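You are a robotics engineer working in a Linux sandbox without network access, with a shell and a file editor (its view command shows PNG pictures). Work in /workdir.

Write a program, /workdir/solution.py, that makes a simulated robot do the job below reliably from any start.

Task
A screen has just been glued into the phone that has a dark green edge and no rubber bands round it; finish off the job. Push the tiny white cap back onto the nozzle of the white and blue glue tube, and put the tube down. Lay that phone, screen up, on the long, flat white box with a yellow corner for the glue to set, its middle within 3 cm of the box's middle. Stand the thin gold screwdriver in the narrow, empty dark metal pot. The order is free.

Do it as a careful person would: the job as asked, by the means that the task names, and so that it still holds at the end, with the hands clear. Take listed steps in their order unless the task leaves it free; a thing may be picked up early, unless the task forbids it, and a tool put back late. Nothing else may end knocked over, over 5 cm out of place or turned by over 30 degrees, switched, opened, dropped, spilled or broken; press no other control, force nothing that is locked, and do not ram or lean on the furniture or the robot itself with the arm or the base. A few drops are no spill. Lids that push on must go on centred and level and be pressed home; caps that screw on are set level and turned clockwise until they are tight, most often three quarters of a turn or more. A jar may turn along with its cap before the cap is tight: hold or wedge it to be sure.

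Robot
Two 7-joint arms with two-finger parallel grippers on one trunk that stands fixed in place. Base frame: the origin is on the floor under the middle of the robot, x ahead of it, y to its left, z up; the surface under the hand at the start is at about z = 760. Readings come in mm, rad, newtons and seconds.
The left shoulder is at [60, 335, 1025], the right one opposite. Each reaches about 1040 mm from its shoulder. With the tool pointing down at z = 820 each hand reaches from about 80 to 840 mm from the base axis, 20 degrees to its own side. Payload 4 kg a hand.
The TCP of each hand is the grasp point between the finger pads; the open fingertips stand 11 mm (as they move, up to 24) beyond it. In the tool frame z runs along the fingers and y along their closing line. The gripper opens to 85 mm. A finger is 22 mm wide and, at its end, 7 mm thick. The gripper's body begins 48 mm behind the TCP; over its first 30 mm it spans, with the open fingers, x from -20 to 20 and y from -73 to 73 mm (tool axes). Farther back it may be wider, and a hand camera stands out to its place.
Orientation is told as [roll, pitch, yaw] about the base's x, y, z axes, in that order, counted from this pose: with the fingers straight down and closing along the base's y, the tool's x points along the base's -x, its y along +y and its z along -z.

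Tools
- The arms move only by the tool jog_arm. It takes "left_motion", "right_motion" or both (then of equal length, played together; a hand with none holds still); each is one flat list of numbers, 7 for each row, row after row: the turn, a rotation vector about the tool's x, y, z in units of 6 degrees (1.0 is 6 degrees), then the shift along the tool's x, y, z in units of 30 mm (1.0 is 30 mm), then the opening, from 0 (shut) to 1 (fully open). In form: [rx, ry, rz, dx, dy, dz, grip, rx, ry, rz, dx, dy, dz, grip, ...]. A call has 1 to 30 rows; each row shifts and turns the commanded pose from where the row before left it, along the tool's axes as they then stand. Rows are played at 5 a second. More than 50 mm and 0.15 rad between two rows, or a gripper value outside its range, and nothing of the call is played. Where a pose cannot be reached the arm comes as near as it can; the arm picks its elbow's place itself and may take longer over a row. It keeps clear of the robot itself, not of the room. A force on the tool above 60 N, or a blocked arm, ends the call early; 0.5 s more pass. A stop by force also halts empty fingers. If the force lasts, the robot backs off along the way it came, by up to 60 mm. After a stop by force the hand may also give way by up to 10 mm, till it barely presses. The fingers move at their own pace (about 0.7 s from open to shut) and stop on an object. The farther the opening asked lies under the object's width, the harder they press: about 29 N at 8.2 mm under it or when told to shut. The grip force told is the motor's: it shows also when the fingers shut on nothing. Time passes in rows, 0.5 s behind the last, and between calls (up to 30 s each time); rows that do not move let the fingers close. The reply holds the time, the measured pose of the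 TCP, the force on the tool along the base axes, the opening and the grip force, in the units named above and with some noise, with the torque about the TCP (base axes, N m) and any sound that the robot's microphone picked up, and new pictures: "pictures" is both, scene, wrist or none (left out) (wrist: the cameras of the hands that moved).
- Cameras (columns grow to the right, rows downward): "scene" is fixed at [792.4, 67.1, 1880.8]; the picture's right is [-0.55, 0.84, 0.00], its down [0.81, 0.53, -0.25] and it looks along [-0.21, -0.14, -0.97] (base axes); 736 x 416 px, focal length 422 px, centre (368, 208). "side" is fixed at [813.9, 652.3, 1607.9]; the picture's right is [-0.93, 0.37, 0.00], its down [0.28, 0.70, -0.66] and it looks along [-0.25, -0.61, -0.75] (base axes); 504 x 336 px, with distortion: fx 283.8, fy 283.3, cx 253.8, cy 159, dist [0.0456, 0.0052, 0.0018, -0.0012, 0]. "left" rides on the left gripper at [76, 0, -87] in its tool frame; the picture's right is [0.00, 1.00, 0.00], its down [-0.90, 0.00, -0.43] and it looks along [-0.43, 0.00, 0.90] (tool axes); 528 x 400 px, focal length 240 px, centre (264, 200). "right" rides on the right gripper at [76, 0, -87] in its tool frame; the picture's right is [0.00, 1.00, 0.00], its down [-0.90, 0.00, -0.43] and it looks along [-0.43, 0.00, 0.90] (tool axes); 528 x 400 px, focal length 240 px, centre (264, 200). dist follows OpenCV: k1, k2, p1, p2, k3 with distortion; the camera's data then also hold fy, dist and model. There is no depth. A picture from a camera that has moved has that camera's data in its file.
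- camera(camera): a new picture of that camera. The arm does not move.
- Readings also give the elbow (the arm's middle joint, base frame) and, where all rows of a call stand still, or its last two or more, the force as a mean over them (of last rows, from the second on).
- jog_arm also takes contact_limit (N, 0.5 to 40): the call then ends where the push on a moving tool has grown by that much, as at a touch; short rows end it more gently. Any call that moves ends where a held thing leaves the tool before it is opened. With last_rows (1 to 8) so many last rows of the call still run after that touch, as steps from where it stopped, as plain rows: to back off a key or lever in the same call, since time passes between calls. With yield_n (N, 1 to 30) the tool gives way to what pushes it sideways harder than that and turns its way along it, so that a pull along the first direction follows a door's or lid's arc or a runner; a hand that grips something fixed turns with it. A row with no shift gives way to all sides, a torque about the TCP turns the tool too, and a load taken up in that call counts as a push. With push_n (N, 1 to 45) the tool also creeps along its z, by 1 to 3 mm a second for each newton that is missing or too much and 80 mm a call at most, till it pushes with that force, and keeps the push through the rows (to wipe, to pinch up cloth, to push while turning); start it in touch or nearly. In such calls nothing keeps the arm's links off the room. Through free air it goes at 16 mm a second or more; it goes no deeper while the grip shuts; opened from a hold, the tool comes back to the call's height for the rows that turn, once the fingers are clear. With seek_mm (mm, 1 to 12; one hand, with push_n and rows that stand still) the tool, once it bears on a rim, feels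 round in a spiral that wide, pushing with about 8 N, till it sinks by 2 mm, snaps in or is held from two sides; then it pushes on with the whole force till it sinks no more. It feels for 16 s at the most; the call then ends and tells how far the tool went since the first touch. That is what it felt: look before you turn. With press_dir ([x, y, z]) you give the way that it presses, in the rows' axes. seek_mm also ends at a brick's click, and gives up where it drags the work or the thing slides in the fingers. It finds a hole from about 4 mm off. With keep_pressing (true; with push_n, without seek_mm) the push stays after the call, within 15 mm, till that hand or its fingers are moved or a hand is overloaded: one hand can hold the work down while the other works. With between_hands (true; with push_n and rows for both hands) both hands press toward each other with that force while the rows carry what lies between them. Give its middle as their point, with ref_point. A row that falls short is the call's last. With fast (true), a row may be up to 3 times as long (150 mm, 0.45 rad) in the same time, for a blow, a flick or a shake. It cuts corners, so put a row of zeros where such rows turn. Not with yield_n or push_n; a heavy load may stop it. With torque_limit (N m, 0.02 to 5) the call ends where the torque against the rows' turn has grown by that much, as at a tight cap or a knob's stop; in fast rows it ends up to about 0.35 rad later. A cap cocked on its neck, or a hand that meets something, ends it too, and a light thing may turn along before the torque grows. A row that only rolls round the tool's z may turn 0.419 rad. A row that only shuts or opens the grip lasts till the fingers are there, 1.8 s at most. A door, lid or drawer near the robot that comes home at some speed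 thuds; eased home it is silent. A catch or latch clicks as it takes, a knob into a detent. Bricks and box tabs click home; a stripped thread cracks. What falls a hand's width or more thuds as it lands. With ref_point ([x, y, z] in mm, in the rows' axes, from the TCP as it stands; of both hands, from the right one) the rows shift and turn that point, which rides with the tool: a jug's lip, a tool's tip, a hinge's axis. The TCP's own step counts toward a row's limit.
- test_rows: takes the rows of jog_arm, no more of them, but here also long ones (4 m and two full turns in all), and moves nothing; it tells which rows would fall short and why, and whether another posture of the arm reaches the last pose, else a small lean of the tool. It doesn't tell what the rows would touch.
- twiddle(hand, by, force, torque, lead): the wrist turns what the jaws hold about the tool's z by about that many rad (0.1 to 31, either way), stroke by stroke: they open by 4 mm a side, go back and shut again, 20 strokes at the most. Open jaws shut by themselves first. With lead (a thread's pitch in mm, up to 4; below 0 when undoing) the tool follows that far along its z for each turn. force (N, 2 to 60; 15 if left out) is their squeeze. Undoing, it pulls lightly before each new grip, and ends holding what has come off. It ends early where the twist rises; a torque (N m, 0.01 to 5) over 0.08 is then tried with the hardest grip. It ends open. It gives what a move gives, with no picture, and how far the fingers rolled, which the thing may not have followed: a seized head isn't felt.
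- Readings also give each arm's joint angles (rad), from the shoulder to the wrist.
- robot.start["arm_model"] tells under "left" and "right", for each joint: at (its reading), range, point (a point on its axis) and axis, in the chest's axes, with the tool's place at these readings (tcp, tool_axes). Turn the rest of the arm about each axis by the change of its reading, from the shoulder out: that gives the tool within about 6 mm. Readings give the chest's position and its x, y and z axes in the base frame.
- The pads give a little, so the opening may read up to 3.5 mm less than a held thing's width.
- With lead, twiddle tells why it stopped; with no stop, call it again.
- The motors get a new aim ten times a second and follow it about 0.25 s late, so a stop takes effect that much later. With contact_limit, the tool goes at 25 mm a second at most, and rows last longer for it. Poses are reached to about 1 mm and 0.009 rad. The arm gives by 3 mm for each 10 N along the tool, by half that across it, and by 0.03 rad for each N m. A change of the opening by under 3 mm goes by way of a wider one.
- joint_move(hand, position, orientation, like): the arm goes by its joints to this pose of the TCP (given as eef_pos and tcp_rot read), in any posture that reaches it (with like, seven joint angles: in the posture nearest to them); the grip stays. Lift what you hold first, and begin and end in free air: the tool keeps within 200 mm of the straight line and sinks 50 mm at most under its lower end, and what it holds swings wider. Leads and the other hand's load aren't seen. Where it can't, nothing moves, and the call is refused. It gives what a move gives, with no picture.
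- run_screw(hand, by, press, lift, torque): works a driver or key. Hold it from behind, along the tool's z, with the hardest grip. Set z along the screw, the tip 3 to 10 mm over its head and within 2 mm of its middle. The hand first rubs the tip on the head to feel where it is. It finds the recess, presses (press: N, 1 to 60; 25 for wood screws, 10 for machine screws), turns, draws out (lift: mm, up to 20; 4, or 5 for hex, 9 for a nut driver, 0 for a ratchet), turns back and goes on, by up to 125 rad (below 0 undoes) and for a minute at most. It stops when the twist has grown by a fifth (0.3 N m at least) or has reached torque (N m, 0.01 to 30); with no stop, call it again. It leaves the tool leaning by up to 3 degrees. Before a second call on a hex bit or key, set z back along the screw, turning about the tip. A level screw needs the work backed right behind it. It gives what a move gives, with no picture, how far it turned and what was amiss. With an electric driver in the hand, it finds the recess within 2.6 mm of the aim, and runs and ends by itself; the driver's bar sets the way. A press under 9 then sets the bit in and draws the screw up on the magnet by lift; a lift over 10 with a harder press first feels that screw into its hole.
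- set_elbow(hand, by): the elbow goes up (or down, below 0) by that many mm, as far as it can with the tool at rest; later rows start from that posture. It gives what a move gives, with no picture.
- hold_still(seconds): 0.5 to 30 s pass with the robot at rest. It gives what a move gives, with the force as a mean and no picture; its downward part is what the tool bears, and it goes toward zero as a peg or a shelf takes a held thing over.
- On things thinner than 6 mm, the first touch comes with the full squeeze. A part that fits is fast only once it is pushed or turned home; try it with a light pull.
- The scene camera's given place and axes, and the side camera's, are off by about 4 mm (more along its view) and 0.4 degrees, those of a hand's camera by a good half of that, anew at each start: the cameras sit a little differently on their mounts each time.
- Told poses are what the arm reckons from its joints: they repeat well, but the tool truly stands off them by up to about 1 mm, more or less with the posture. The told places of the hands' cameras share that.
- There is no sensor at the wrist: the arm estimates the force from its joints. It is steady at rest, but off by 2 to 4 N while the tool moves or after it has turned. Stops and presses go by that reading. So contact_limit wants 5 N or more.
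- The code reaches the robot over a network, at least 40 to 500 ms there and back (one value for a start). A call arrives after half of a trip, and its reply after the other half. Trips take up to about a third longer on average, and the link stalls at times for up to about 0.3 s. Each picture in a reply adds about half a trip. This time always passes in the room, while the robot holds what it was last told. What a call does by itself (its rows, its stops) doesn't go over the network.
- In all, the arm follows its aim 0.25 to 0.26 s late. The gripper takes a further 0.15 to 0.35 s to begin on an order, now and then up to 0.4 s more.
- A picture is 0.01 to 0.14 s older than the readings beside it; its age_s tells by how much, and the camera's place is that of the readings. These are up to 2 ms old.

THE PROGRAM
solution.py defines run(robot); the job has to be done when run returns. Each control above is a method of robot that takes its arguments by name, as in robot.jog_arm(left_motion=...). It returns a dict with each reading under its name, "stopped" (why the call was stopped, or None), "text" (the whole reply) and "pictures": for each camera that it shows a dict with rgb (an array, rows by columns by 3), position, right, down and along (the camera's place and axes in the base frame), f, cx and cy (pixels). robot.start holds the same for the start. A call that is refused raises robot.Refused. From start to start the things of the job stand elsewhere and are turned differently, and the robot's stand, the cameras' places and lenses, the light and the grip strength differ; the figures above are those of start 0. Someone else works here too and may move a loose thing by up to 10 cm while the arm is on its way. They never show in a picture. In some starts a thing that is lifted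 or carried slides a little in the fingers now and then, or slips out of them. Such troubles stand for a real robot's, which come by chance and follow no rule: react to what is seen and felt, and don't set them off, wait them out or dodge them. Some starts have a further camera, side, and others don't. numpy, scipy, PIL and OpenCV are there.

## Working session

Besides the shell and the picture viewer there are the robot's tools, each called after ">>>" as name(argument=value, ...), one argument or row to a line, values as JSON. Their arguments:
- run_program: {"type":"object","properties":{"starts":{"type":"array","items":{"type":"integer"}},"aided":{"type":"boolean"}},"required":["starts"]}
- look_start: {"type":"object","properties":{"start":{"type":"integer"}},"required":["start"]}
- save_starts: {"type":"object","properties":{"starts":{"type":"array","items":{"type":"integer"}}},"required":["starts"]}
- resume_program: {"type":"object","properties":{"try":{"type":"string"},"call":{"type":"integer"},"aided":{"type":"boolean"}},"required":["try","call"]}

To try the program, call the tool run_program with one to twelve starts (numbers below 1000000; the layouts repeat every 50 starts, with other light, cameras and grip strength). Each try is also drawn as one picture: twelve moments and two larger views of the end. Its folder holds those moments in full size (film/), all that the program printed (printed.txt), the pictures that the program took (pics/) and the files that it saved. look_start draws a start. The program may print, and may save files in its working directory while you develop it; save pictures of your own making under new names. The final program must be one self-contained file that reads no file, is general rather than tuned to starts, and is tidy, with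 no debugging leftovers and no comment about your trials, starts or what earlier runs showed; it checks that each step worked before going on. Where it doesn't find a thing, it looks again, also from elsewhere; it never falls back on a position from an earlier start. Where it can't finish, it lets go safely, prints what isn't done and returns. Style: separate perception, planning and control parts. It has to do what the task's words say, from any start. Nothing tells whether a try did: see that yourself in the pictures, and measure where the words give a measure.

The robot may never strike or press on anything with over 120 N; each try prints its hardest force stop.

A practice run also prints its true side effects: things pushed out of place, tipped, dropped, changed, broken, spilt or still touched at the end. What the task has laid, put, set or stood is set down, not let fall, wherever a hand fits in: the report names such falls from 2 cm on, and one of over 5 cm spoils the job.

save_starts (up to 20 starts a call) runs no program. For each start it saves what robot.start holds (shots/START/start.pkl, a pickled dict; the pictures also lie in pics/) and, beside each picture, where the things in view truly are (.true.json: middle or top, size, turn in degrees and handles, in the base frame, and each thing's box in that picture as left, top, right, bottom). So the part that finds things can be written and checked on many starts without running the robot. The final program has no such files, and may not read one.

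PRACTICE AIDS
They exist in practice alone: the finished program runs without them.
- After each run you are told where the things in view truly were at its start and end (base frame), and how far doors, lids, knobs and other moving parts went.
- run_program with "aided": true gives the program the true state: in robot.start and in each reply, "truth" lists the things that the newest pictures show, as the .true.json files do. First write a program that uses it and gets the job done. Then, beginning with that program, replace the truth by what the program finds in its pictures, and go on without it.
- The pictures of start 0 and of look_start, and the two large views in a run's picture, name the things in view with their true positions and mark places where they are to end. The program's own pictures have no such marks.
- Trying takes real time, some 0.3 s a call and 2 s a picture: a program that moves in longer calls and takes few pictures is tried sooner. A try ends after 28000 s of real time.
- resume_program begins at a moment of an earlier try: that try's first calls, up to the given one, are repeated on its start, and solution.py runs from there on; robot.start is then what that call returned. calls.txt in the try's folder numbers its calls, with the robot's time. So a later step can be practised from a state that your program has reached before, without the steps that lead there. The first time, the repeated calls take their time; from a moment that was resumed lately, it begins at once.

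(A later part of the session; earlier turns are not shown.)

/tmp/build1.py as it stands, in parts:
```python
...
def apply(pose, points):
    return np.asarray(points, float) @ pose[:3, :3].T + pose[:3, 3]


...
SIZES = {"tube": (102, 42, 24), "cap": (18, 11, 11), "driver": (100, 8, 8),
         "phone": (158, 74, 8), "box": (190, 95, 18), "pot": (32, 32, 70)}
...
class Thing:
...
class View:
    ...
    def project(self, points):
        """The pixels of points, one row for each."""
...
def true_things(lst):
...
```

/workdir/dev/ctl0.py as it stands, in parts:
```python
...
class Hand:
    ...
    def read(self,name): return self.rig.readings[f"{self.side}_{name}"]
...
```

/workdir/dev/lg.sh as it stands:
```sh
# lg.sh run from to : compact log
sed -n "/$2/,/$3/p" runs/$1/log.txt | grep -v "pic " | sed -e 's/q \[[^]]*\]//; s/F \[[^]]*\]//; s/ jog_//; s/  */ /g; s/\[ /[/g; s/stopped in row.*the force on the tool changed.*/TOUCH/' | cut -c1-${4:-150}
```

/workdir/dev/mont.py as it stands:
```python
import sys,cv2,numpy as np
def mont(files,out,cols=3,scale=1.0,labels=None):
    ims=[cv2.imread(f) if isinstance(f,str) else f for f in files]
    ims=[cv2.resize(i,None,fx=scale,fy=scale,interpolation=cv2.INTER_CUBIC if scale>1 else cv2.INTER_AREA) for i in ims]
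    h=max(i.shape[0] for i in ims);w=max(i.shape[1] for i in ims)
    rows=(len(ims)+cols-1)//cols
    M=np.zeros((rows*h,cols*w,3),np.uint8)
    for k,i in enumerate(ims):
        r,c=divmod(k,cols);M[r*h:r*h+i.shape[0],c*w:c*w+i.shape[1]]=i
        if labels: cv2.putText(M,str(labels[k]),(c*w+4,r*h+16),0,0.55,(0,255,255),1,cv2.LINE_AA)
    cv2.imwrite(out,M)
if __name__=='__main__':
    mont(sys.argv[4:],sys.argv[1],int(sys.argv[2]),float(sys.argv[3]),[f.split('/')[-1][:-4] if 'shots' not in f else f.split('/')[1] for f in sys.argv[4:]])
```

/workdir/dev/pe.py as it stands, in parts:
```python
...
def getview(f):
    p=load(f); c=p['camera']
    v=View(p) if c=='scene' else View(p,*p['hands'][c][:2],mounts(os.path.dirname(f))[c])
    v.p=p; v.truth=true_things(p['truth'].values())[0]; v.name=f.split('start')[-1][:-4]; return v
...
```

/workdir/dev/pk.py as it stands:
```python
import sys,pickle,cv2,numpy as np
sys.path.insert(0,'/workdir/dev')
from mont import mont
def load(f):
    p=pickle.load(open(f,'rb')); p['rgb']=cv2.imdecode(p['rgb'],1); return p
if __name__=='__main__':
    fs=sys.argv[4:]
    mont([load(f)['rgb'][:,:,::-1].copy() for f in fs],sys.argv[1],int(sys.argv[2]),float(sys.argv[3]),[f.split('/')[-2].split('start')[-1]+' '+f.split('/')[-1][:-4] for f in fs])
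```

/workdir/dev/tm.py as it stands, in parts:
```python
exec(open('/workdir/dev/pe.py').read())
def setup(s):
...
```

>>> resume_program(
  try="013_start27",
  call=45,
  aided=true,
)

```text
start 27: the program ran to its end; ended at 426 s after 164 calls; force stops 0; side effects: glue tube was pushed out of place; picture: runs/024_start27/film.png
truly, at the start (base frame, mm): glue tube middle [750.0, -111.0, 768.0], turned -90.0 degrees; green phone middle [877.0, 79.0, 764.0], turned -90.0 degrees; screen box middle [812.0, 423.0, 769.0], turned -71.0 degrees; pentalobe screwdriver middle [742.0, 25.0, 764.0], turned -90.0 degrees; steel pot middle [662.0, -390.0, 795.0], turned 77.0 degrees
truly, at the end (base frame, mm): glue tube middle [694.0, 119.0, 768.0], turned 178.0 degrees; green phone middle [877.0, 79.0, 764.0], turned -90.0 degrees; screen box middle [812.0, 423.0, 769.0], turned -71.0 degrees; pentalobe screwdriver middle [742.0, 25.0, 764.0], turned -90.0 degrees; steel pot middle [662.0, -390.0, 795.0], turned 77.0 degrees; glue cap middle [696.0, 178.0, 774.0], turned 61.0 degrees; watch display middle [720.0, -330.0, 764.0], turned -90.0 degrees; board brush middle [750.0, -549.0, 766.0], turned 0.0 degrees
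truly, parts that move: booster volt dial turns from 0 (shut) to 270 (open) degrees: 0 at the start, 0 to 0 on the way, 0 at the end; solder sucker plunger slides from 0 (shut) to 24 (open) mm: -0 at the start, -0 to -0 on the way, -0 at the end
Trying again: the cap is not in the fingers.
CRASH ValueError('stop')
```

```bash
cd /workdir; for r in 023_start23 024_start27; do sh dev/lg.sh $r ^CAP_TUBE "^HOLDS T" 130 | sed 's/\[tube [^]]*\] y[-0-9.]* t[0-9]*\] \[cap/[cap/' | grep -v "gap [0-9.]* $" | head -70; done
```

```text
CAP_TUBE 
INSPECT 
 . find_again cap [745. -243. 765.] err [0.9 0.2 0. ] yaw 151/-29 tilt 11/93 0.98 0.54 0.0
PICK tube left lean 5
 . find_again tube [692. 31. 768.] err [0.2 2. 0. ] yaw 89/88 tilt 6/84 0.87 0.54 2.83
 . find_again tube [692. 31. 768.] err [-0.1 1.9 0. ] yaw 89/88 tilt 6/84 0.81 0.52 2.0
 162 l [692.4 27.6 818.5] gap 37.2 [tube [1. 0. -1.] y179.0 t84]
 166 l [733.3 -15.5 820.5] gap 0.0 [tube [-55. 46. 128.] y-148.0 t84] stopped in row 18 (left hand): the held thing left the tool;
RECOVER the tube is not in the fingers
SURVEY 
 . cap_is_on on [676. -158. 768.] err [0.3 -0.1 0. ] yaw 121/122 tilt 6/84 0.09 0.0
 = edge 619.0 capped False potted False missing [] clutter 3 mount {'right': [0.8, 1.0, 4.0], 'left': [0.4, -1.2, -2.8]}
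 = box [711. 457. 769.] err [1.2 0.6 0. ] yaw 7/-173 tilt 0/0
 = phone [848. 32. 764.] err [0.4 0. 0. ] yaw 90/-90 tilt 0/0
 = tube [676. -158. 768.] err [0.3 -0.1 0. ] yaw 121/122 tilt 6/84
 = pot [701. -402. 795.] err [-0.3 -0.2 0. ] yaw -0/105 tilt 0/0
 = driver [865. -119. 764.] err [0.2 -0.4 0. ] yaw -173/-173 tilt 0/0
 = cap [745. -242. 765.] err [1. 1. 0.] yaw 157/-29 tilt 11/93
CAP_TUBE 
INSPECT 
 . find_again cap [745. -243. 765.] err [1. -0.2 0. ] yaw 151/-29 tilt 11/93 0.98 0.55 0.0
PICK tube left lean 20
 . find_again tube [675. -157. 768.] err [-0.5 1. 0. ] yaw 121/122 tilt 6/84 0.89 0.57 4.47
 . find_again tube [675. -157. 768.] err [-0.6 0.6 0. ] yaw 121/122 tilt 6/84 0.84 0.5 2.83
 243 l [674.8 -156.5 820.3] gap 36.4 [tube [-2. 0. 0.] y-148.0 t84]
 247 l [767.5 9.6 818.2] gap 35.6 [tube [-1. 0. 1.] y-115.0 t89]
PICK cap right lean 5
 253 r [747.4 -244.8 843.2] gap 24.4 [tube [-1. 0. 1.] y-115.0 t89]
 . find_again cap [742. -243. 765.] err [-1.8 0.3 0. ] yaw 150/-29 tilt 11/93 0.97 0.54 2.83
 255 r [743.8 -243.7 807.6] gap 24.4 [tube [-1. 0. 1.] y-115.0 t89]
 . find_again cap [742. -242. 765.] err [-2.1 0.5 0. ] yaw 151/-29 tilt 11/93 0.98 0.47 0.0
 258 r [744.4 -243.9 785. ] gap 24.4 [tube [-1. 0. 1.] y-115.0 t89]
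 260 r [744.7 -243.7 784.8] gap 10.8 [tube [-1. 0. 1.] y-115.0 t89]
 262 r [744. -244.3 818.2] gap 10.8 [cap [-1. 1. 1.] y-115.0 t94]
 . find_held cap [741. -243. 798.] err [-1.6 1.2 0.4] yaw 151/-25 tilt 11/94 0.44
 267 r [571.4 -130.4 833.4] gap 9.6 [cap [5. 0. -0.] y157.0 t93]
 271 r [657.1 34. 816. ] gap 9.6 [cap [5. -0. 0.] y-115.0 t90]
 . find_held cap [668. 49. 811.] err [-4.9 1.3 0. ] yaw -31/-25 tilt 75/90 0.12
 . find_held tube [763. -5. 809.] err [1.3 0.8 0.3] yaw 150/156 tilt 60/89 0.37
 274 r [691. 22.6 818. ] gap 9.6 [cap [10. 0. 5.] y-101.0 t87]
 277 r [712.5 14.7 816.3] gap 9.6 [cap [10. -0. 5.] y-97.0 t86] TOUCH
HOLDS 
 278 r [708.6 16.1 816. ] gap 9.6 [cap [10. 0. 5.] y-97.0 t86]
 280 r [712.3 14.4 816.2] gap 9.6 [cap [10. -1. 5.] y-97.0 t86]
HOLDS False []
 282 r [683.4 26.9 817.7] gap 9.2 [cap [11. 0. 5.] y-103.0 t87]
 283 l [767.1 9.6 818.4] gap 35.6 [cap [11. 0. 5.] y-103.0 t87]
 . find_held cap [689. 39. 814.] err [-11.4 -0.8 2.4] yaw -43/-13 tilt 75/87 0.12
 . find_held tube [762. -5. 810.] err [0.2 0.9 0.7] yaw 154/156 tilt 61/89 0.39
 286 r [688.3 18.8 817.7] gap 9.2 [cap [9. 0. 7.] y-103.0 t87]
 288 r [704.6 14. 816.6] gap 0.0 [cap [61. 23. 84.] y29.0 t111] TOUCH
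 291 r [657.5 33.8 815.9] gap 0.0 [tube [0. -0. 1.] y-112.0 t90]
RECOVER the cap is not in the fingers
 296 r [438.7 -429.7 1000.7] gap 0.0 [tube [0. -0. 1.] y-112.0 t90]
 298 r [438.9 -429.5 1000.5] gap 85.2 [tube [0. -0. 1.] y-112.0 t90]
PUT 
 302 l [675.3 -154.8 815. ] gap 34.8 [tube [-0. -0. 2.] y-148.0 t92]
 304 l [675.6 -155.8 788.1] gap 34.4 [tube [0. -0. 1.] y-147.0 t86]
 305 hold_still
SURVEY 
 . cap_is_on on [675. -160. 768.] err [0. 0.4 0. ] yaw 124/123 tilt 6/84 0.08 0.0
 = edge 619.0 capped False potted False missing [] clutter 2 mount {'right': [0.8, 1.0, 4.0], 'left': [0.4, -1.2, -2.8]}
 = box [711. 458. 769.] err [1.4 2.1 0. ] yaw 7/-173 tilt 0/0
 = phone [848. 32. 764.] err [0.2 -0.2 0. ] yaw 90/-90 tilt 0/0
 = tube [675. -160. 768.] err [0. 0.4 0. ] yaw 124/123 tilt 6/84
 = pot [701. -402. 795.] err [-0. -0.1 0. ] yaw -0/105 tilt 0/0
 = driver [865. -119. 764.] err [0.2 -0.3 0. ] yaw -174/-173 tilt 0/0
 = cap [788. 79. 765.] err [0.7 0.5 0. ] yaw 110/119 tilt 11/107
RETURN_TUBE 
PICK tube right lean 15
CAP_TUBE 
INSPECT 
 . find_again cap [669. -261. 765.] err [0. -0.5 0. ] yaw 62/-126 tilt 11/93 0.98 0.49 0.0
PICK tube left lean 0
 . find_again tube [696. 118. 768.] err [0.9 -2.5 0. ] yaw 87/88 tilt 6/84 0.93 0.51 0.0
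 . find_again tube [696. 119. 768.] err [0.8 -2.2 0. ] yaw 86/88 tilt 6/84 0.87 0.48 2.83
 152 l [694.9 113.5 817.1] gap 38.1 [tube [-1. 0. 0.] y178.0 t84]
 157 l [773.5 -78.8 820.3] gap 38.1 [tube [-1. 1. -0.] y-88.0 t89]
PICK cap right lean 0
 161 r [667.3 -265. 842.4] gap 23.7 [tube [-1. -0. 0.] y-88.0 t89]
 . find_again cap [670. -260. 765.] err [0.8 -0.4 0. ] yaw 61/-126 tilt 11/93 0.98 0.47 0.0
 162 r [667.4 -264.4 806. ] gap 23.7 [tube [-1. 0. 0.] y-88.0 t89]
 . find_again cap [670. -260. 765.] err [1. -0.1 0. ] yaw 62/-126 tilt 11/93 0.98 0.42 2.0
 165 r [668.4 -264.5 783.7] gap 23.7 [tube [-1. -0. 0.] y-89.0 t89]
 167 r [668.1 -263.4 784.3] gap 10.9 [tube [-1. -0. 0.] y-89.0 t89]
 169 r [667.9 -264.6 817. ] gap 10.9 [cap [0. 0. -1.] y142.0 t94]
 . find_held cap [670. -261. 798.] err [-0.3 -0.3 -1.3] yaw 62/-128 tilt 11/94 0.35
 172 r [656. -101.5 821.4] gap 10.2 [cap [1. -0. 2.] y94.0 t85]
 . find_held cap [660. -90. 810.] err [-0.8 -1.8 1.6] yaw -0/-176 tilt 45/85 0.27
 . find_held tube [770. -90. 809.] err [0.8 0.2 0.1] yaw 180/-179 tilt 45/89 0.4
 175 r [683.7 -103.2 821.3] gap 10.2 [cap [-2. -0. 2.] y93.0 t85]
 178 r [718.2 -100.1 818.7] gap 10.2 [cap [-2. 0. 2.] y94.0 t88] TOUCH
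HOLDS 
 179 r [713.9 -101. 818.7] gap 10.2 [cap [-3. 0. 2.] y94.0 t88]
 180 r [718.3 -100.2 819. ] gap 10.2 [cap [-2. 0. 2.] y94.0 t88]
HOLDS False []
 182 r [675.8 -103.5 822.3] gap 10.2 [cap [-2. -0. 2.] y92.0 t89]
 184 l [773.1 -79. 820.6] gap 37.8 [cap [-2. -0. 2.] y92.0 t89]
 . find_held cap [683. -91. 810.] err [2.4 -1.3 0.6] yaw -1/-178 tilt 45/89 0.27
 . find_held tube [768. -91. 808.] err [-0.5 -1.2 -0.5] yaw -179/-178 tilt 45/92 0.39
 186 r [685.2 -111.7 822.3] gap 10.2 [cap [-1. -0. 1.] y95.0 t90]
 188 r [717.6 -107.2 819.9] gap 10.2 [cap [-1. 1. 1.] y97.0 t89] TOUCH
HOLDS 
 190 r [713.2 -107.8 819.9] gap 10.2 [cap [-1. 0. 1.] y97.0 t89]
 192 r [717.4 -107.2 819.4] gap 10.2 [cap [-2. 0. 0.] y97.0 t89]
HOLDS False []
 194 r [677.7 -112.4 823.1] gap 0.0 [cap [101. 33. 18.] y108.0 t93] stopped in row 8 (right hand): t
 196 r [655.5 -102. 821.7] gap 0.0 [tube [1. 0. -0.] y-89.0 t96]
RECOVER the cap is not in the fingers
 201 r [439.5 -429.7 1000.1] gap 0.0 [tube [1. 0. -0.] y-89.0 t96]
 203 r [439.3 -429.6 1000.2] gap 85.1 [tube [1. 0. -0.] y-89.0 t96]
PUT 
 208 l [695. 112.1 812.9] gap 37.8 [tube [0. 0. -0.] y178.0 t90]
 210 l [694.8 111.1 784.6] gap 37.8 [tube [-1. 0. -2.] y177.0 t85]
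SURVEY 
 . cap_is_on on [694. 118. 768.] err [-1.1 -1.1 0. ] yaw 87/88 tilt 6/84 0.22 0.08
 = edge 617.0 capped False potted False missing [] clutter 4 mount {'left': [-0.8, -0.2, -1.0], 'right': [-1.2, 0.2, 1.0]}
 = box [814. 423. 769.] err [2.2 0.1 0. ] yaw 110/-71 tilt 0/0
 = phone [876. 79. 764.] err [-1.2 -0.2 0. ] yaw 90/-90 tilt 0/0
 = tube [694. 118. 768.] err [-1.1 -1.1 0. ] yaw 87/88 tilt 6/84
 = pot [662. -390. 795.] err [0.1 -0.4 0. ] yaw -0/77 tilt 0/0
 = driver [740. 26. 764.] err [-1.6 1. 0. ] yaw 90/90 tilt 0/0
 = cap [782. -98. 765.] err [-0.1 0.3 0. ] yaw -157/-162 tilt 11/93
CAP_TUBE 
INSPECT 
 262 hold_still
 . find_again cap [783. -98. 765.] err [1.1 -0.2 0. ] yaw -161/-162 tilt 11/93 0.96 0.47 2.0
PICK cap left lean 40
 281 hold_still
 . find_again cap [783. -98. 765.] err [0.7 0.1 0. ] yaw -162/-162 tilt 11/93 0.95 0.44 2.0
 . find_again cap [783. -98. 765.] err [0.8 0.3 0. ] yaw -159/-162 tilt 11/93 0.96 0.38 2.0
 288 l [775.1 -100.6 817.5] gap 10.2 [cap [0. -0. -1.] y110.0 t93]
PUT 
 293 l [716.6 -51.7 812.7] gap 10.2 [cap [-1. -0. -1.] y0.0 t94]
 295 l [717. -51.9 785.9] gap 10.2 [cap [-1. 0. -0.] y0.0 t94]
INSPECT 
 . find_again cap [717. -59. 765.] err [0.3 -0. 0. ] yaw 90/90 tilt 11/93 0.97 0.43 2.0
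PICK tube left lean 0
 325 hold_still
 . find_again tube [696. 116. 768.] err [0.8 -2.7 0. ] yaw 87/88 tilt 6/84 0.92 0.5 0.0
```

```bash
cd /workdir; cat > /tmp/v2.py <<'E'
exec(open('dev/pe.py').read())
ims=[]
fs=[f for r in sys.argv[1].split(',') for f in sorted(glob.glob('runs/'+r+'/*regard_loadcap*.pkl'))]
for f in fs[:int(sys.argv[2])]:
    v=getview(f); ld=v.p['hands'][v.p['camera']][2]; t=Thing(ld[0],v.tool@ld[1],SIZES[ld[0]])
    img=cv2.resize(np.uint8(255*(v.p['rgb'][190:280,224:304,::-1]/255)**0.7),None,fx=4,fy=4,interpolation=cv2.INTER_CUBIC)
    tc=true_things(v.p['truth'].values())[0]['cap'].centre; loc=apply(np.linalg.inv(v.tool),tc)
    u=(v.project(tc)[0]+0.5-[224,190])*4; cv2.circle(img,(int(u[0]),int(u[1])),3,(0,0,255),-1)
    cv2.putText(img,f"{v.name[:6]} g{v.gap} {loc.round(0)}",(2,14),0,0.5,(0,255,0),1); ims.append(img)
n=5
cv2.imwrite('/tmp/a.png',np.vstack([np.hstack(ims[i:i+n]+[ims[0]*0]*(n-len(ims[i:i+n]))) for i in range(0,len(ims),n)]))
E
python3 /tmp/v2.py 022_start8,023_start23,024_start27 10; sh dev/lg.sh 024_start27 "325 hold" "^HOLDS T" 130 | sed 's/\[tube [^]]*\] y[-0-9.]* t[0-9]*\] \[cap/[cap/' | tail -n +8
```

```text
 337 l [771.4 88.2 816.5] gap 38.1 [tube [-2. 0. -0.] y-87.0 t89]
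PICK cap right lean 5
 342 r [718.1 -65.5 842.3] gap 24.0 [tube [-2. 1. -0.] y-87.0 t89]
 . find_again cap [718. -59. 765.] err [1.2 0.1 0. ] yaw 90/90 tilt 11/93 0.98 0.49 0.0
 343 r [718.1 -65.6 807.5] gap 24.0 [tube [-2. 1. -0.] y-87.0 t89]
 . find_again cap [718. -59. 765.] err [1.2 0.4 0. ] yaw 90/90 tilt 11/93 0.98 0.47 0.0
 346 r [718.9 -65.1 784.7] gap 23.7 [tube [-2. 1. -0.] y-87.0 t89]
 347 r [718.8 -64.7 785.1] gap 10.9 [tube [-2. 1. -0.] y-87.0 t89]
 349 r [718.6 -64.6 817.8] gap 10.9 [cap [-0. 0. -1.] y2.0 t94]
 . find_held cap [719. -58. 798.] err [-0.5 0.5 -1.3] yaw 90/92 tilt 11/94 0.38
 354 r [653.8 61.9 823.5] gap 10.9 [cap [-2. -0. 1.] y-87.0 t88]
 . find_held cap [659. 75. 811.] err [1.7 -1.1 1.5] yaw -0/3 tilt 45/88 0.28
 . find_held tube [768. 75. 809.] err [1.9 0.1 -0.9] yaw -179/-177 tilt 60/89 0.28
 356 r [683.2 60.5 821.7] gap 10.9 [cap [-1. 0. 1.] y-89.0 t87]
 358 r [713.3 65.7 820.6] gap 10.9 [cap [-2. 0. 1.] y-89.0 t87] TOUCH
HOLDS 
 360 r [708.4 65.8 820.8] gap 10.9 [cap [-2. -0. 2.] y-89.0 t87]
 361 r [713.3 65.1 820.1] gap 10.9 [cap [-2. 0. 2.] y-89.0 t87]
HOLDS False []
 363 r [674.8 60.2 821.6] gap 10.9 [cap [-2. -0. 1.] y-89.0 t88]
 364 l [770.5 88. 817.5] gap 38.1 [cap [-2. 0. 2.] y-89.0 t88]
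 . find_held cap [680. 73. 809.] err [2. -1. 1.1] yaw -1/1 tilt 45/88 0.32
 . find_held tube [765. 73. 809.] err [-1.1 -2.1 -1.3] yaw -179/-178 tilt 60/89 0.3
 366 r [684. 55.1 827.3] gap 10.9 [cap [-1. 0. 0.] y-90.0 t88]
 369 r [712.7 59.7 826. ] gap 10.9 [cap [-1. 0. -1.] y-89.0 t87] TOUCH
HOLDS 
 370 r [708.1 58.9 826.7] gap 10.9 [cap [-0. 0. 0.] y-89.0 t87]
 372 r [712.5 60. 826.4] gap 10.9 [cap [-1. 1. -1.] y-89.0 t87]
HOLDS False []
 374 r [676. 55.3 828.1] gap 10.9 [cap [-1. 0. -0.] y-89.0 t88]
 375 l [771.2 88.2 817.3] gap 38.1 [cap [-1. -0. -1.] y-89.0 t88]
 . find_held cap [680. 69. 814.] err [0.7 0.3 -0.4] yaw -1/1 tilt 45/88 0.29
 . find_held tube [766. 72. 808.] err [-0.2 -2.6 -1.6] yaw -177/-178 tilt 60/90 0.29
 377 r [684. 61.3 820.9] gap 10.9 [cap [-1. 0. 0.] y-89.0 t88]
 380 r [713.9 65.9 819.3] gap 10.9 [cap [-0. 0. 0.] y-89.0 t87] TOUCH
HOLDS 
 381 r [709. 65.4 819.2] gap 10.9 [cap [-1. 0. 0.] y-89.0 t87]
 382 r [713.4 64.7 818.7] gap 10.9 [cap [-1. 0. -0.] y-89.0 t87]
HOLDS False []
 384 r [675.6 60.6 821.7] gap 10.9 [cap [-1. 0. -0.] y-89.0 t88]
 386 l [771.2 87.7 817.7] gap 38.1 [cap [-1. 1. 0.] y-89.0 t88]
 . find_held cap [680. 74. 807.] err [0.5 0.2 0.5] yaw -1/1 tilt 45/88 0.33
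 . find_held tube [766. 72. 808.] err [-0.1 -2.4 -1.6] yaw -178/-179 tilt 60/91 0.29
 387 r [682.9 53.7 819.3] gap 10.9 [cap [-0. -1. -0.] y-88.0 t90]
 390 r [715.3 58.8 816.4] gap 10.9 [cap [-1. -1. -0.] y-87.0 t89] TOUCH
HOLDS 
 391 r [711.4 58.3 816.9] gap 10.9 [cap [-0. 0. -0.] y-87.0 t89]
 393 r [715.4 58.2 816.9] gap 10.9 [cap [-0. 0. -0.] y-87.0 t89]
HOLDS False []
 395 r [676. 53.8 820.1] gap 10.9 [cap [-0. -0. 0.] y-88.0 t90]
 396 l [771.7 88.4 817.5] gap 38.1 [cap [-0. -0. -0.] y-88.0 t90]
 . find_held cap [680. 68. 806.] err [0.5 -0.2 -0.5] yaw 1/2 tilt 45/90 0.33
 . find_held tube [766. 72. 808.] err [-0.8 -0.7 -0.8] yaw 180/-180 tilt 60/93 0.3
 398 r [684.3 53.1 821.9] gap 10.9 [cap [-1. 0. -0.] y-83.0 t92]
 400 r [713.8 60.1 821.5] gap 10.9 [cap [-0. -0. -1.] y-82.0 t91] heard: snap TOUCH
HOLDS 
 402 r [711. 58.3 821.5] gap 10.9 [cap [-0. 0. -1.] y-83.0 t91]
 403 hold_still
 404 r [713.3 59.9 822.1] gap 10.9 [cap [-0. 0. -0.] y-83.0 t91]
HOLDS True ['snap']
```

View /tmp/a.png

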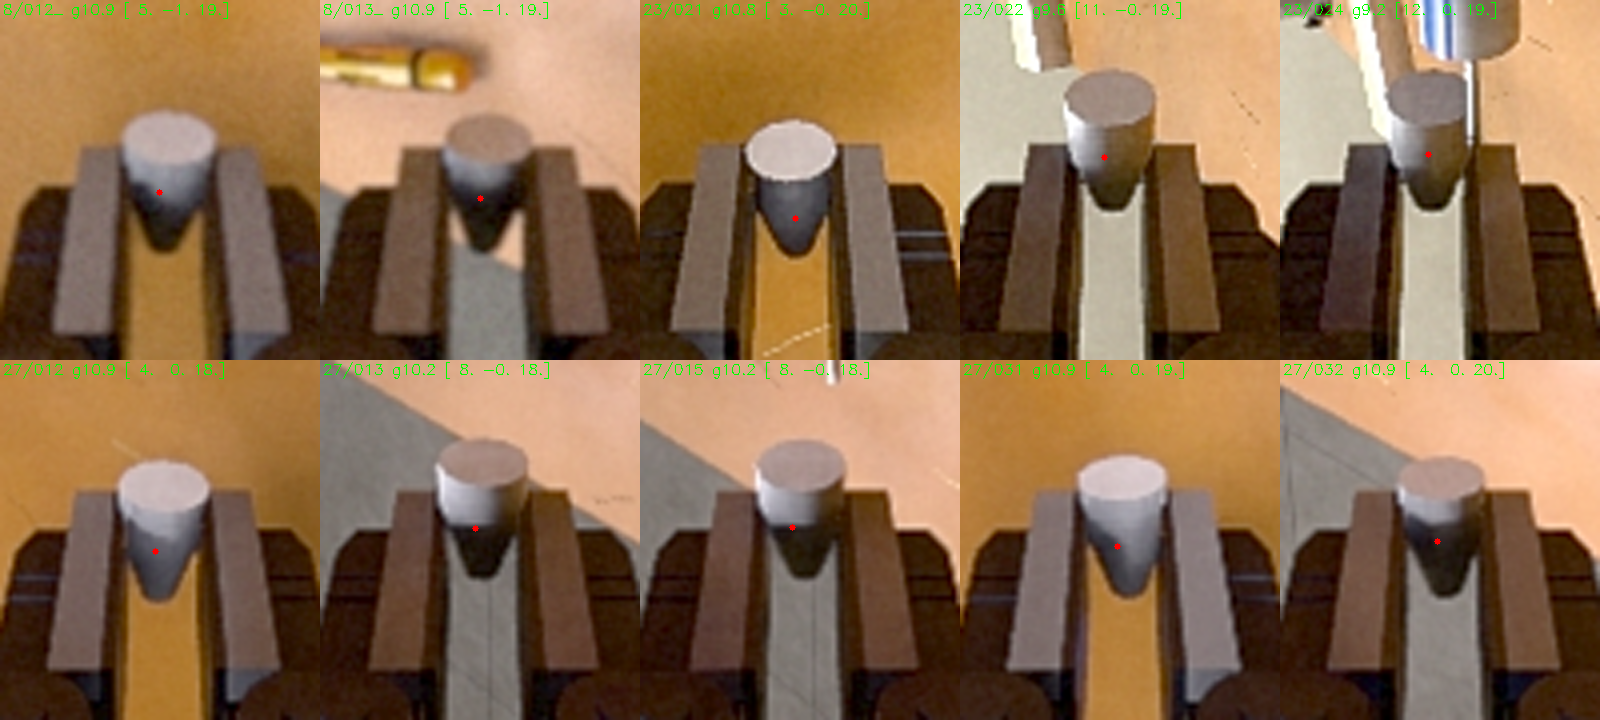

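```bash
cd /workdir; wc -l src/*.py dev/*.py; cat src/00_base.py src/05_things.py
```

```text
    95 src/00_base.py
    95 src/05_things.py
   160 src/10_view.py
    68 src/11_shapes.py
   270 src/12_eyes.py
    34 src/18_bench.py
    87 src/20_kin.py
   433 src/22_plan.py
   128 src/30_control.py
   308 src/40_job.py
     7 dev/crop.py
    62 dev/ctl0.py
    26 dev/e1.py
    21 dev/e2.py
    21 dev/e3.py
    16 dev/e4.py
    14 dev/e5.py
    14 dev/e6.py
    11 dev/h1.py
    26 dev/h2.py
     7 dev/h3.py
   136 dev/job0.py
    40 dev/lib0.py
    67 dev/log.py
    63 dev/mock.py
    13 dev/mont.py
    46 dev/pe.py
     8 dev/pk.py
    26 dev/stub.py
     9 dev/summ.py
    17 dev/t1.py
    21 dev/t2.py
    24 dev/tc.py
    31 dev/td.py
     6 dev/tdr.py
    15 dev/th.py
    24 dev/tm.py
    10 dev/tri.py
    25 dev/truth.py
    11 dev/ts.py
    41 dev/tsr.py
     7 dev/zoom.py
  2543 total
"""Finish a phone repair: cap the glue tube, stand the screwdriver in its pot, lay the phone on its box.

Lengths are in mm and angles in radians. Poses are 4 x 4 matrices, in the base frame unless named otherwise.
The file has four parts: perception, planning, control and the job that strings them together.
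"""
import copy
import functools
import itertools
import re
from dataclasses import dataclass, field, replace

import cv2
import numpy as np
from scipy import ndimage, optimize, spatial
from scipy.spatial.transform import Rotation, Slerp

BENCH_Z = 760.0
SIDES = ("left", "right")
OUTWARD = {"left": 1, "right": -1}
X, Y, Z = np.eye(3)
TOOL_DOWN = np.diag([-1.0, 1.0, -1.0])
FULL_GAP = 85.0
CAMERA_MOUNT = np.array([76.0, 0.0, -87.0])
CAMERA_AXIS = np.array([-0.43, 0.0, 0.9])


class Trouble(Exception):
    """A step did not work out."""


class Slip(Trouble):
    """A thing has left the fingers."""

    def __init__(self, thing):
        super().__init__(f"the {thing.name} is not in the fingers")
        self.thing = thing


def unit(v):
    v = np.asarray(v, float)
    return v / np.linalg.norm(v, axis=-1, keepdims=True)


def turn(axis, angle):
    return Rotation.from_rotvec(unit(axis) * angle).as_matrix()


def turn_vector(rotation):
    return Rotation.from_matrix(rotation).as_rotvec()


def heading(yaw):
    return np.array([np.cos(yaw), np.sin(yaw), 0.0])


def wrap(angle, period=2 * np.pi):
    return (angle + period / 2) % period - period / 2


def frame(position, rotation=np.eye(3)):
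    pose = np.eye(4)
    pose[:3, :3], pose[:3, 3] = rotation, position
    return pose


def axes_from(z, x):
    """The rotation with this z axis whose x axis comes nearest to the given one."""
    z = unit(z)
    x = unit(x - z * (x @ z))
    return np.column_stack([x, np.cross(z, x), z])


def shifted(pose, by):
    return frame(pose[:3, 3] + by, pose[:3, :3])


def apply(pose, points):
    return np.asarray(points, float) @ pose[:3, :3].T + pose[:3, 3]


def between(a, b, share):
    step = Rotation.from_rotvec(share * turn_vector(a[:3, :3].T @ b[:3, :3])).as_matrix()
    return frame(a[:3, 3] + share * (b[:3, 3] - a[:3, 3]), a[:3, :3] @ step)


def pose_gap(a, b):
    """Distance and angle between two poses."""
    return np.linalg.norm(a[:3, 3] - b[:3, 3]), np.linalg.norm(turn_vector(a[:3, :3].T @ b[:3, :3]))


def finger_reach(gap):
    """How far the fingertips stand beyond the TCP at this opening."""
    return float(np.interp(gap, [0, 9, 20, 40, 60, 74.5, 85], [23.9, 24.3, 24.1, 22.6, 19.0, 15.3, 11.0]))


# Length, width and height of each thing. Its x axis runs along its length: to the nozzle, the tip or the mouth.
SIZES = {"tube": (102, 42, 24), "cap": (18, 11, 11), "driver": (100, 8, 8),
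         "phone": (158, 74, 8), "box": (190, 95, 18), "pot": (32, 32, 70)}
# A tapering thing lies with its x axis rising by this angle and its middle at this height.
TAPERS = {"tube": (np.radians(6), 8.0), "cap": (np.radians(11), 5.0)}
POT_FLOOR = 3.0


@dataclass
class Thing:
    name: str
    pose: np.ndarray
    size: tuple

    @classmethod
    def lying(cls, name, place, yaw, base=BENCH_Z):
        size, rotation = SIZES[name], turn(Z, yaw)
        height = size[2] / 2
        if name in TAPERS:
            rise, height = TAPERS[name]
            rotation = rotation @ turn(Y, -rise)
        return cls(name, frame([place[0], place[1], base + height], rotation), size)

    @classmethod
    def standing(cls, name, place, yaw=0.0, base=BENCH_Z):
        size = SIZES[name]
        return cls(name, frame([place[0], place[1], base + size[0] / 2], turn(Z, yaw) @ turn(Y, np.pi / 2)), size)

    def resting(self, place, yaw):
        """The same thing, the same way up, elsewhere on the bench."""
        return (Thing.standing if self.upright else Thing.lying)(self.name, place, yaw)

    def at(self, pose):
        return Thing(self.name, pose, self.size)

    @property
    def centre(self):
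        return self.pose[:3, 3]

    @property
    def axis(self):
        return self.pose[:3, 0]

    @property
    def front(self):
        return self.centre + self.axis * self.size[0] / 2

    @property
    def yaw(self):
        return np.arctan2(-self.pose[0, 1], self.pose[1, 1])

    @property
    def upright(self):
        return abs(self.axis[2]) > 0.7

    @property
    def raised(self):
        """Whether it rests, wholly or in part, on something else than the bench."""
        return self.centre[2] > self.resting(self.centre, self.yaw).centre[2] + 0.5

    def corners(self):
        return apply(self.pose, np.array(list(itertools.product((-0.5, 0.5), repeat=3))) * self.size)

    def points(self):
        grid = [np.linspace(-s / 2, s / 2, 2 + int(s / 12)) for s in self.size]
        return apply(self.pose, np.array(list(itertools.product(*grid))))

    def distance(self, points):
        outside = np.abs((points - self.centre) @ self.pose[:3, :3]) - np.array(self.size) / 2
        return np.linalg.norm(np.maximum(outside, 0), axis=-1) + np.minimum(outside.max(-1), 0)


def cap_seat(tube_pose):
    """The pose of the cap when it sits on the tube."""
    return tube_pose @ frame([(SIZES["tube"][0] + SIZES["cap"][0]) / 2, 0, 0], turn(Z, np.pi))


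def hand_parts(gap):
    """The hand as prisms in the tool frame, each given by two rectangles (x from, x to, y from, y to, z).

    The first two are the finger pads.
    """
    tip, half = finger_reach(gap), gap / 2
    knuckle = 46 + 27 * gap / FULL_GAP
    finger = [[(-11, 11, half, half + 7.5, tip), (-11, 11, half, half + 7.5, tip - 38)],
              [(-9, 9, half + 7, half + 12, tip - 9), (-11, 11, half + 7, half + 18, tip - 38)],
              [(-19, 19, half + 2, half + 21, tip - 38), (-20, 20, 8, knuckle, -62)]]
    parts = [[(a, b, s * c, s * d, z) for a, b, c, d, z in part] for part in finger for s in (1, -1)]
    for rectangle, near, far in [((-20, 20, -knuckle, knuckle), -57, -78), ((-34, 34, -34, 34), -78, -310),
                                 ((38, 101, -14, 14), -76, -112), ((38, 87, -48, 48), -137, -165),
                                 ((-58, -38, -15, 15), -77, -115)]:
        parts.append([(*rectangle, near), (*rectangle, far)])
    return [np.array([[[(x, y, r[4]) for y in r[2:4]] for x in r[:2]] for r in part], float) for part in parts]
```

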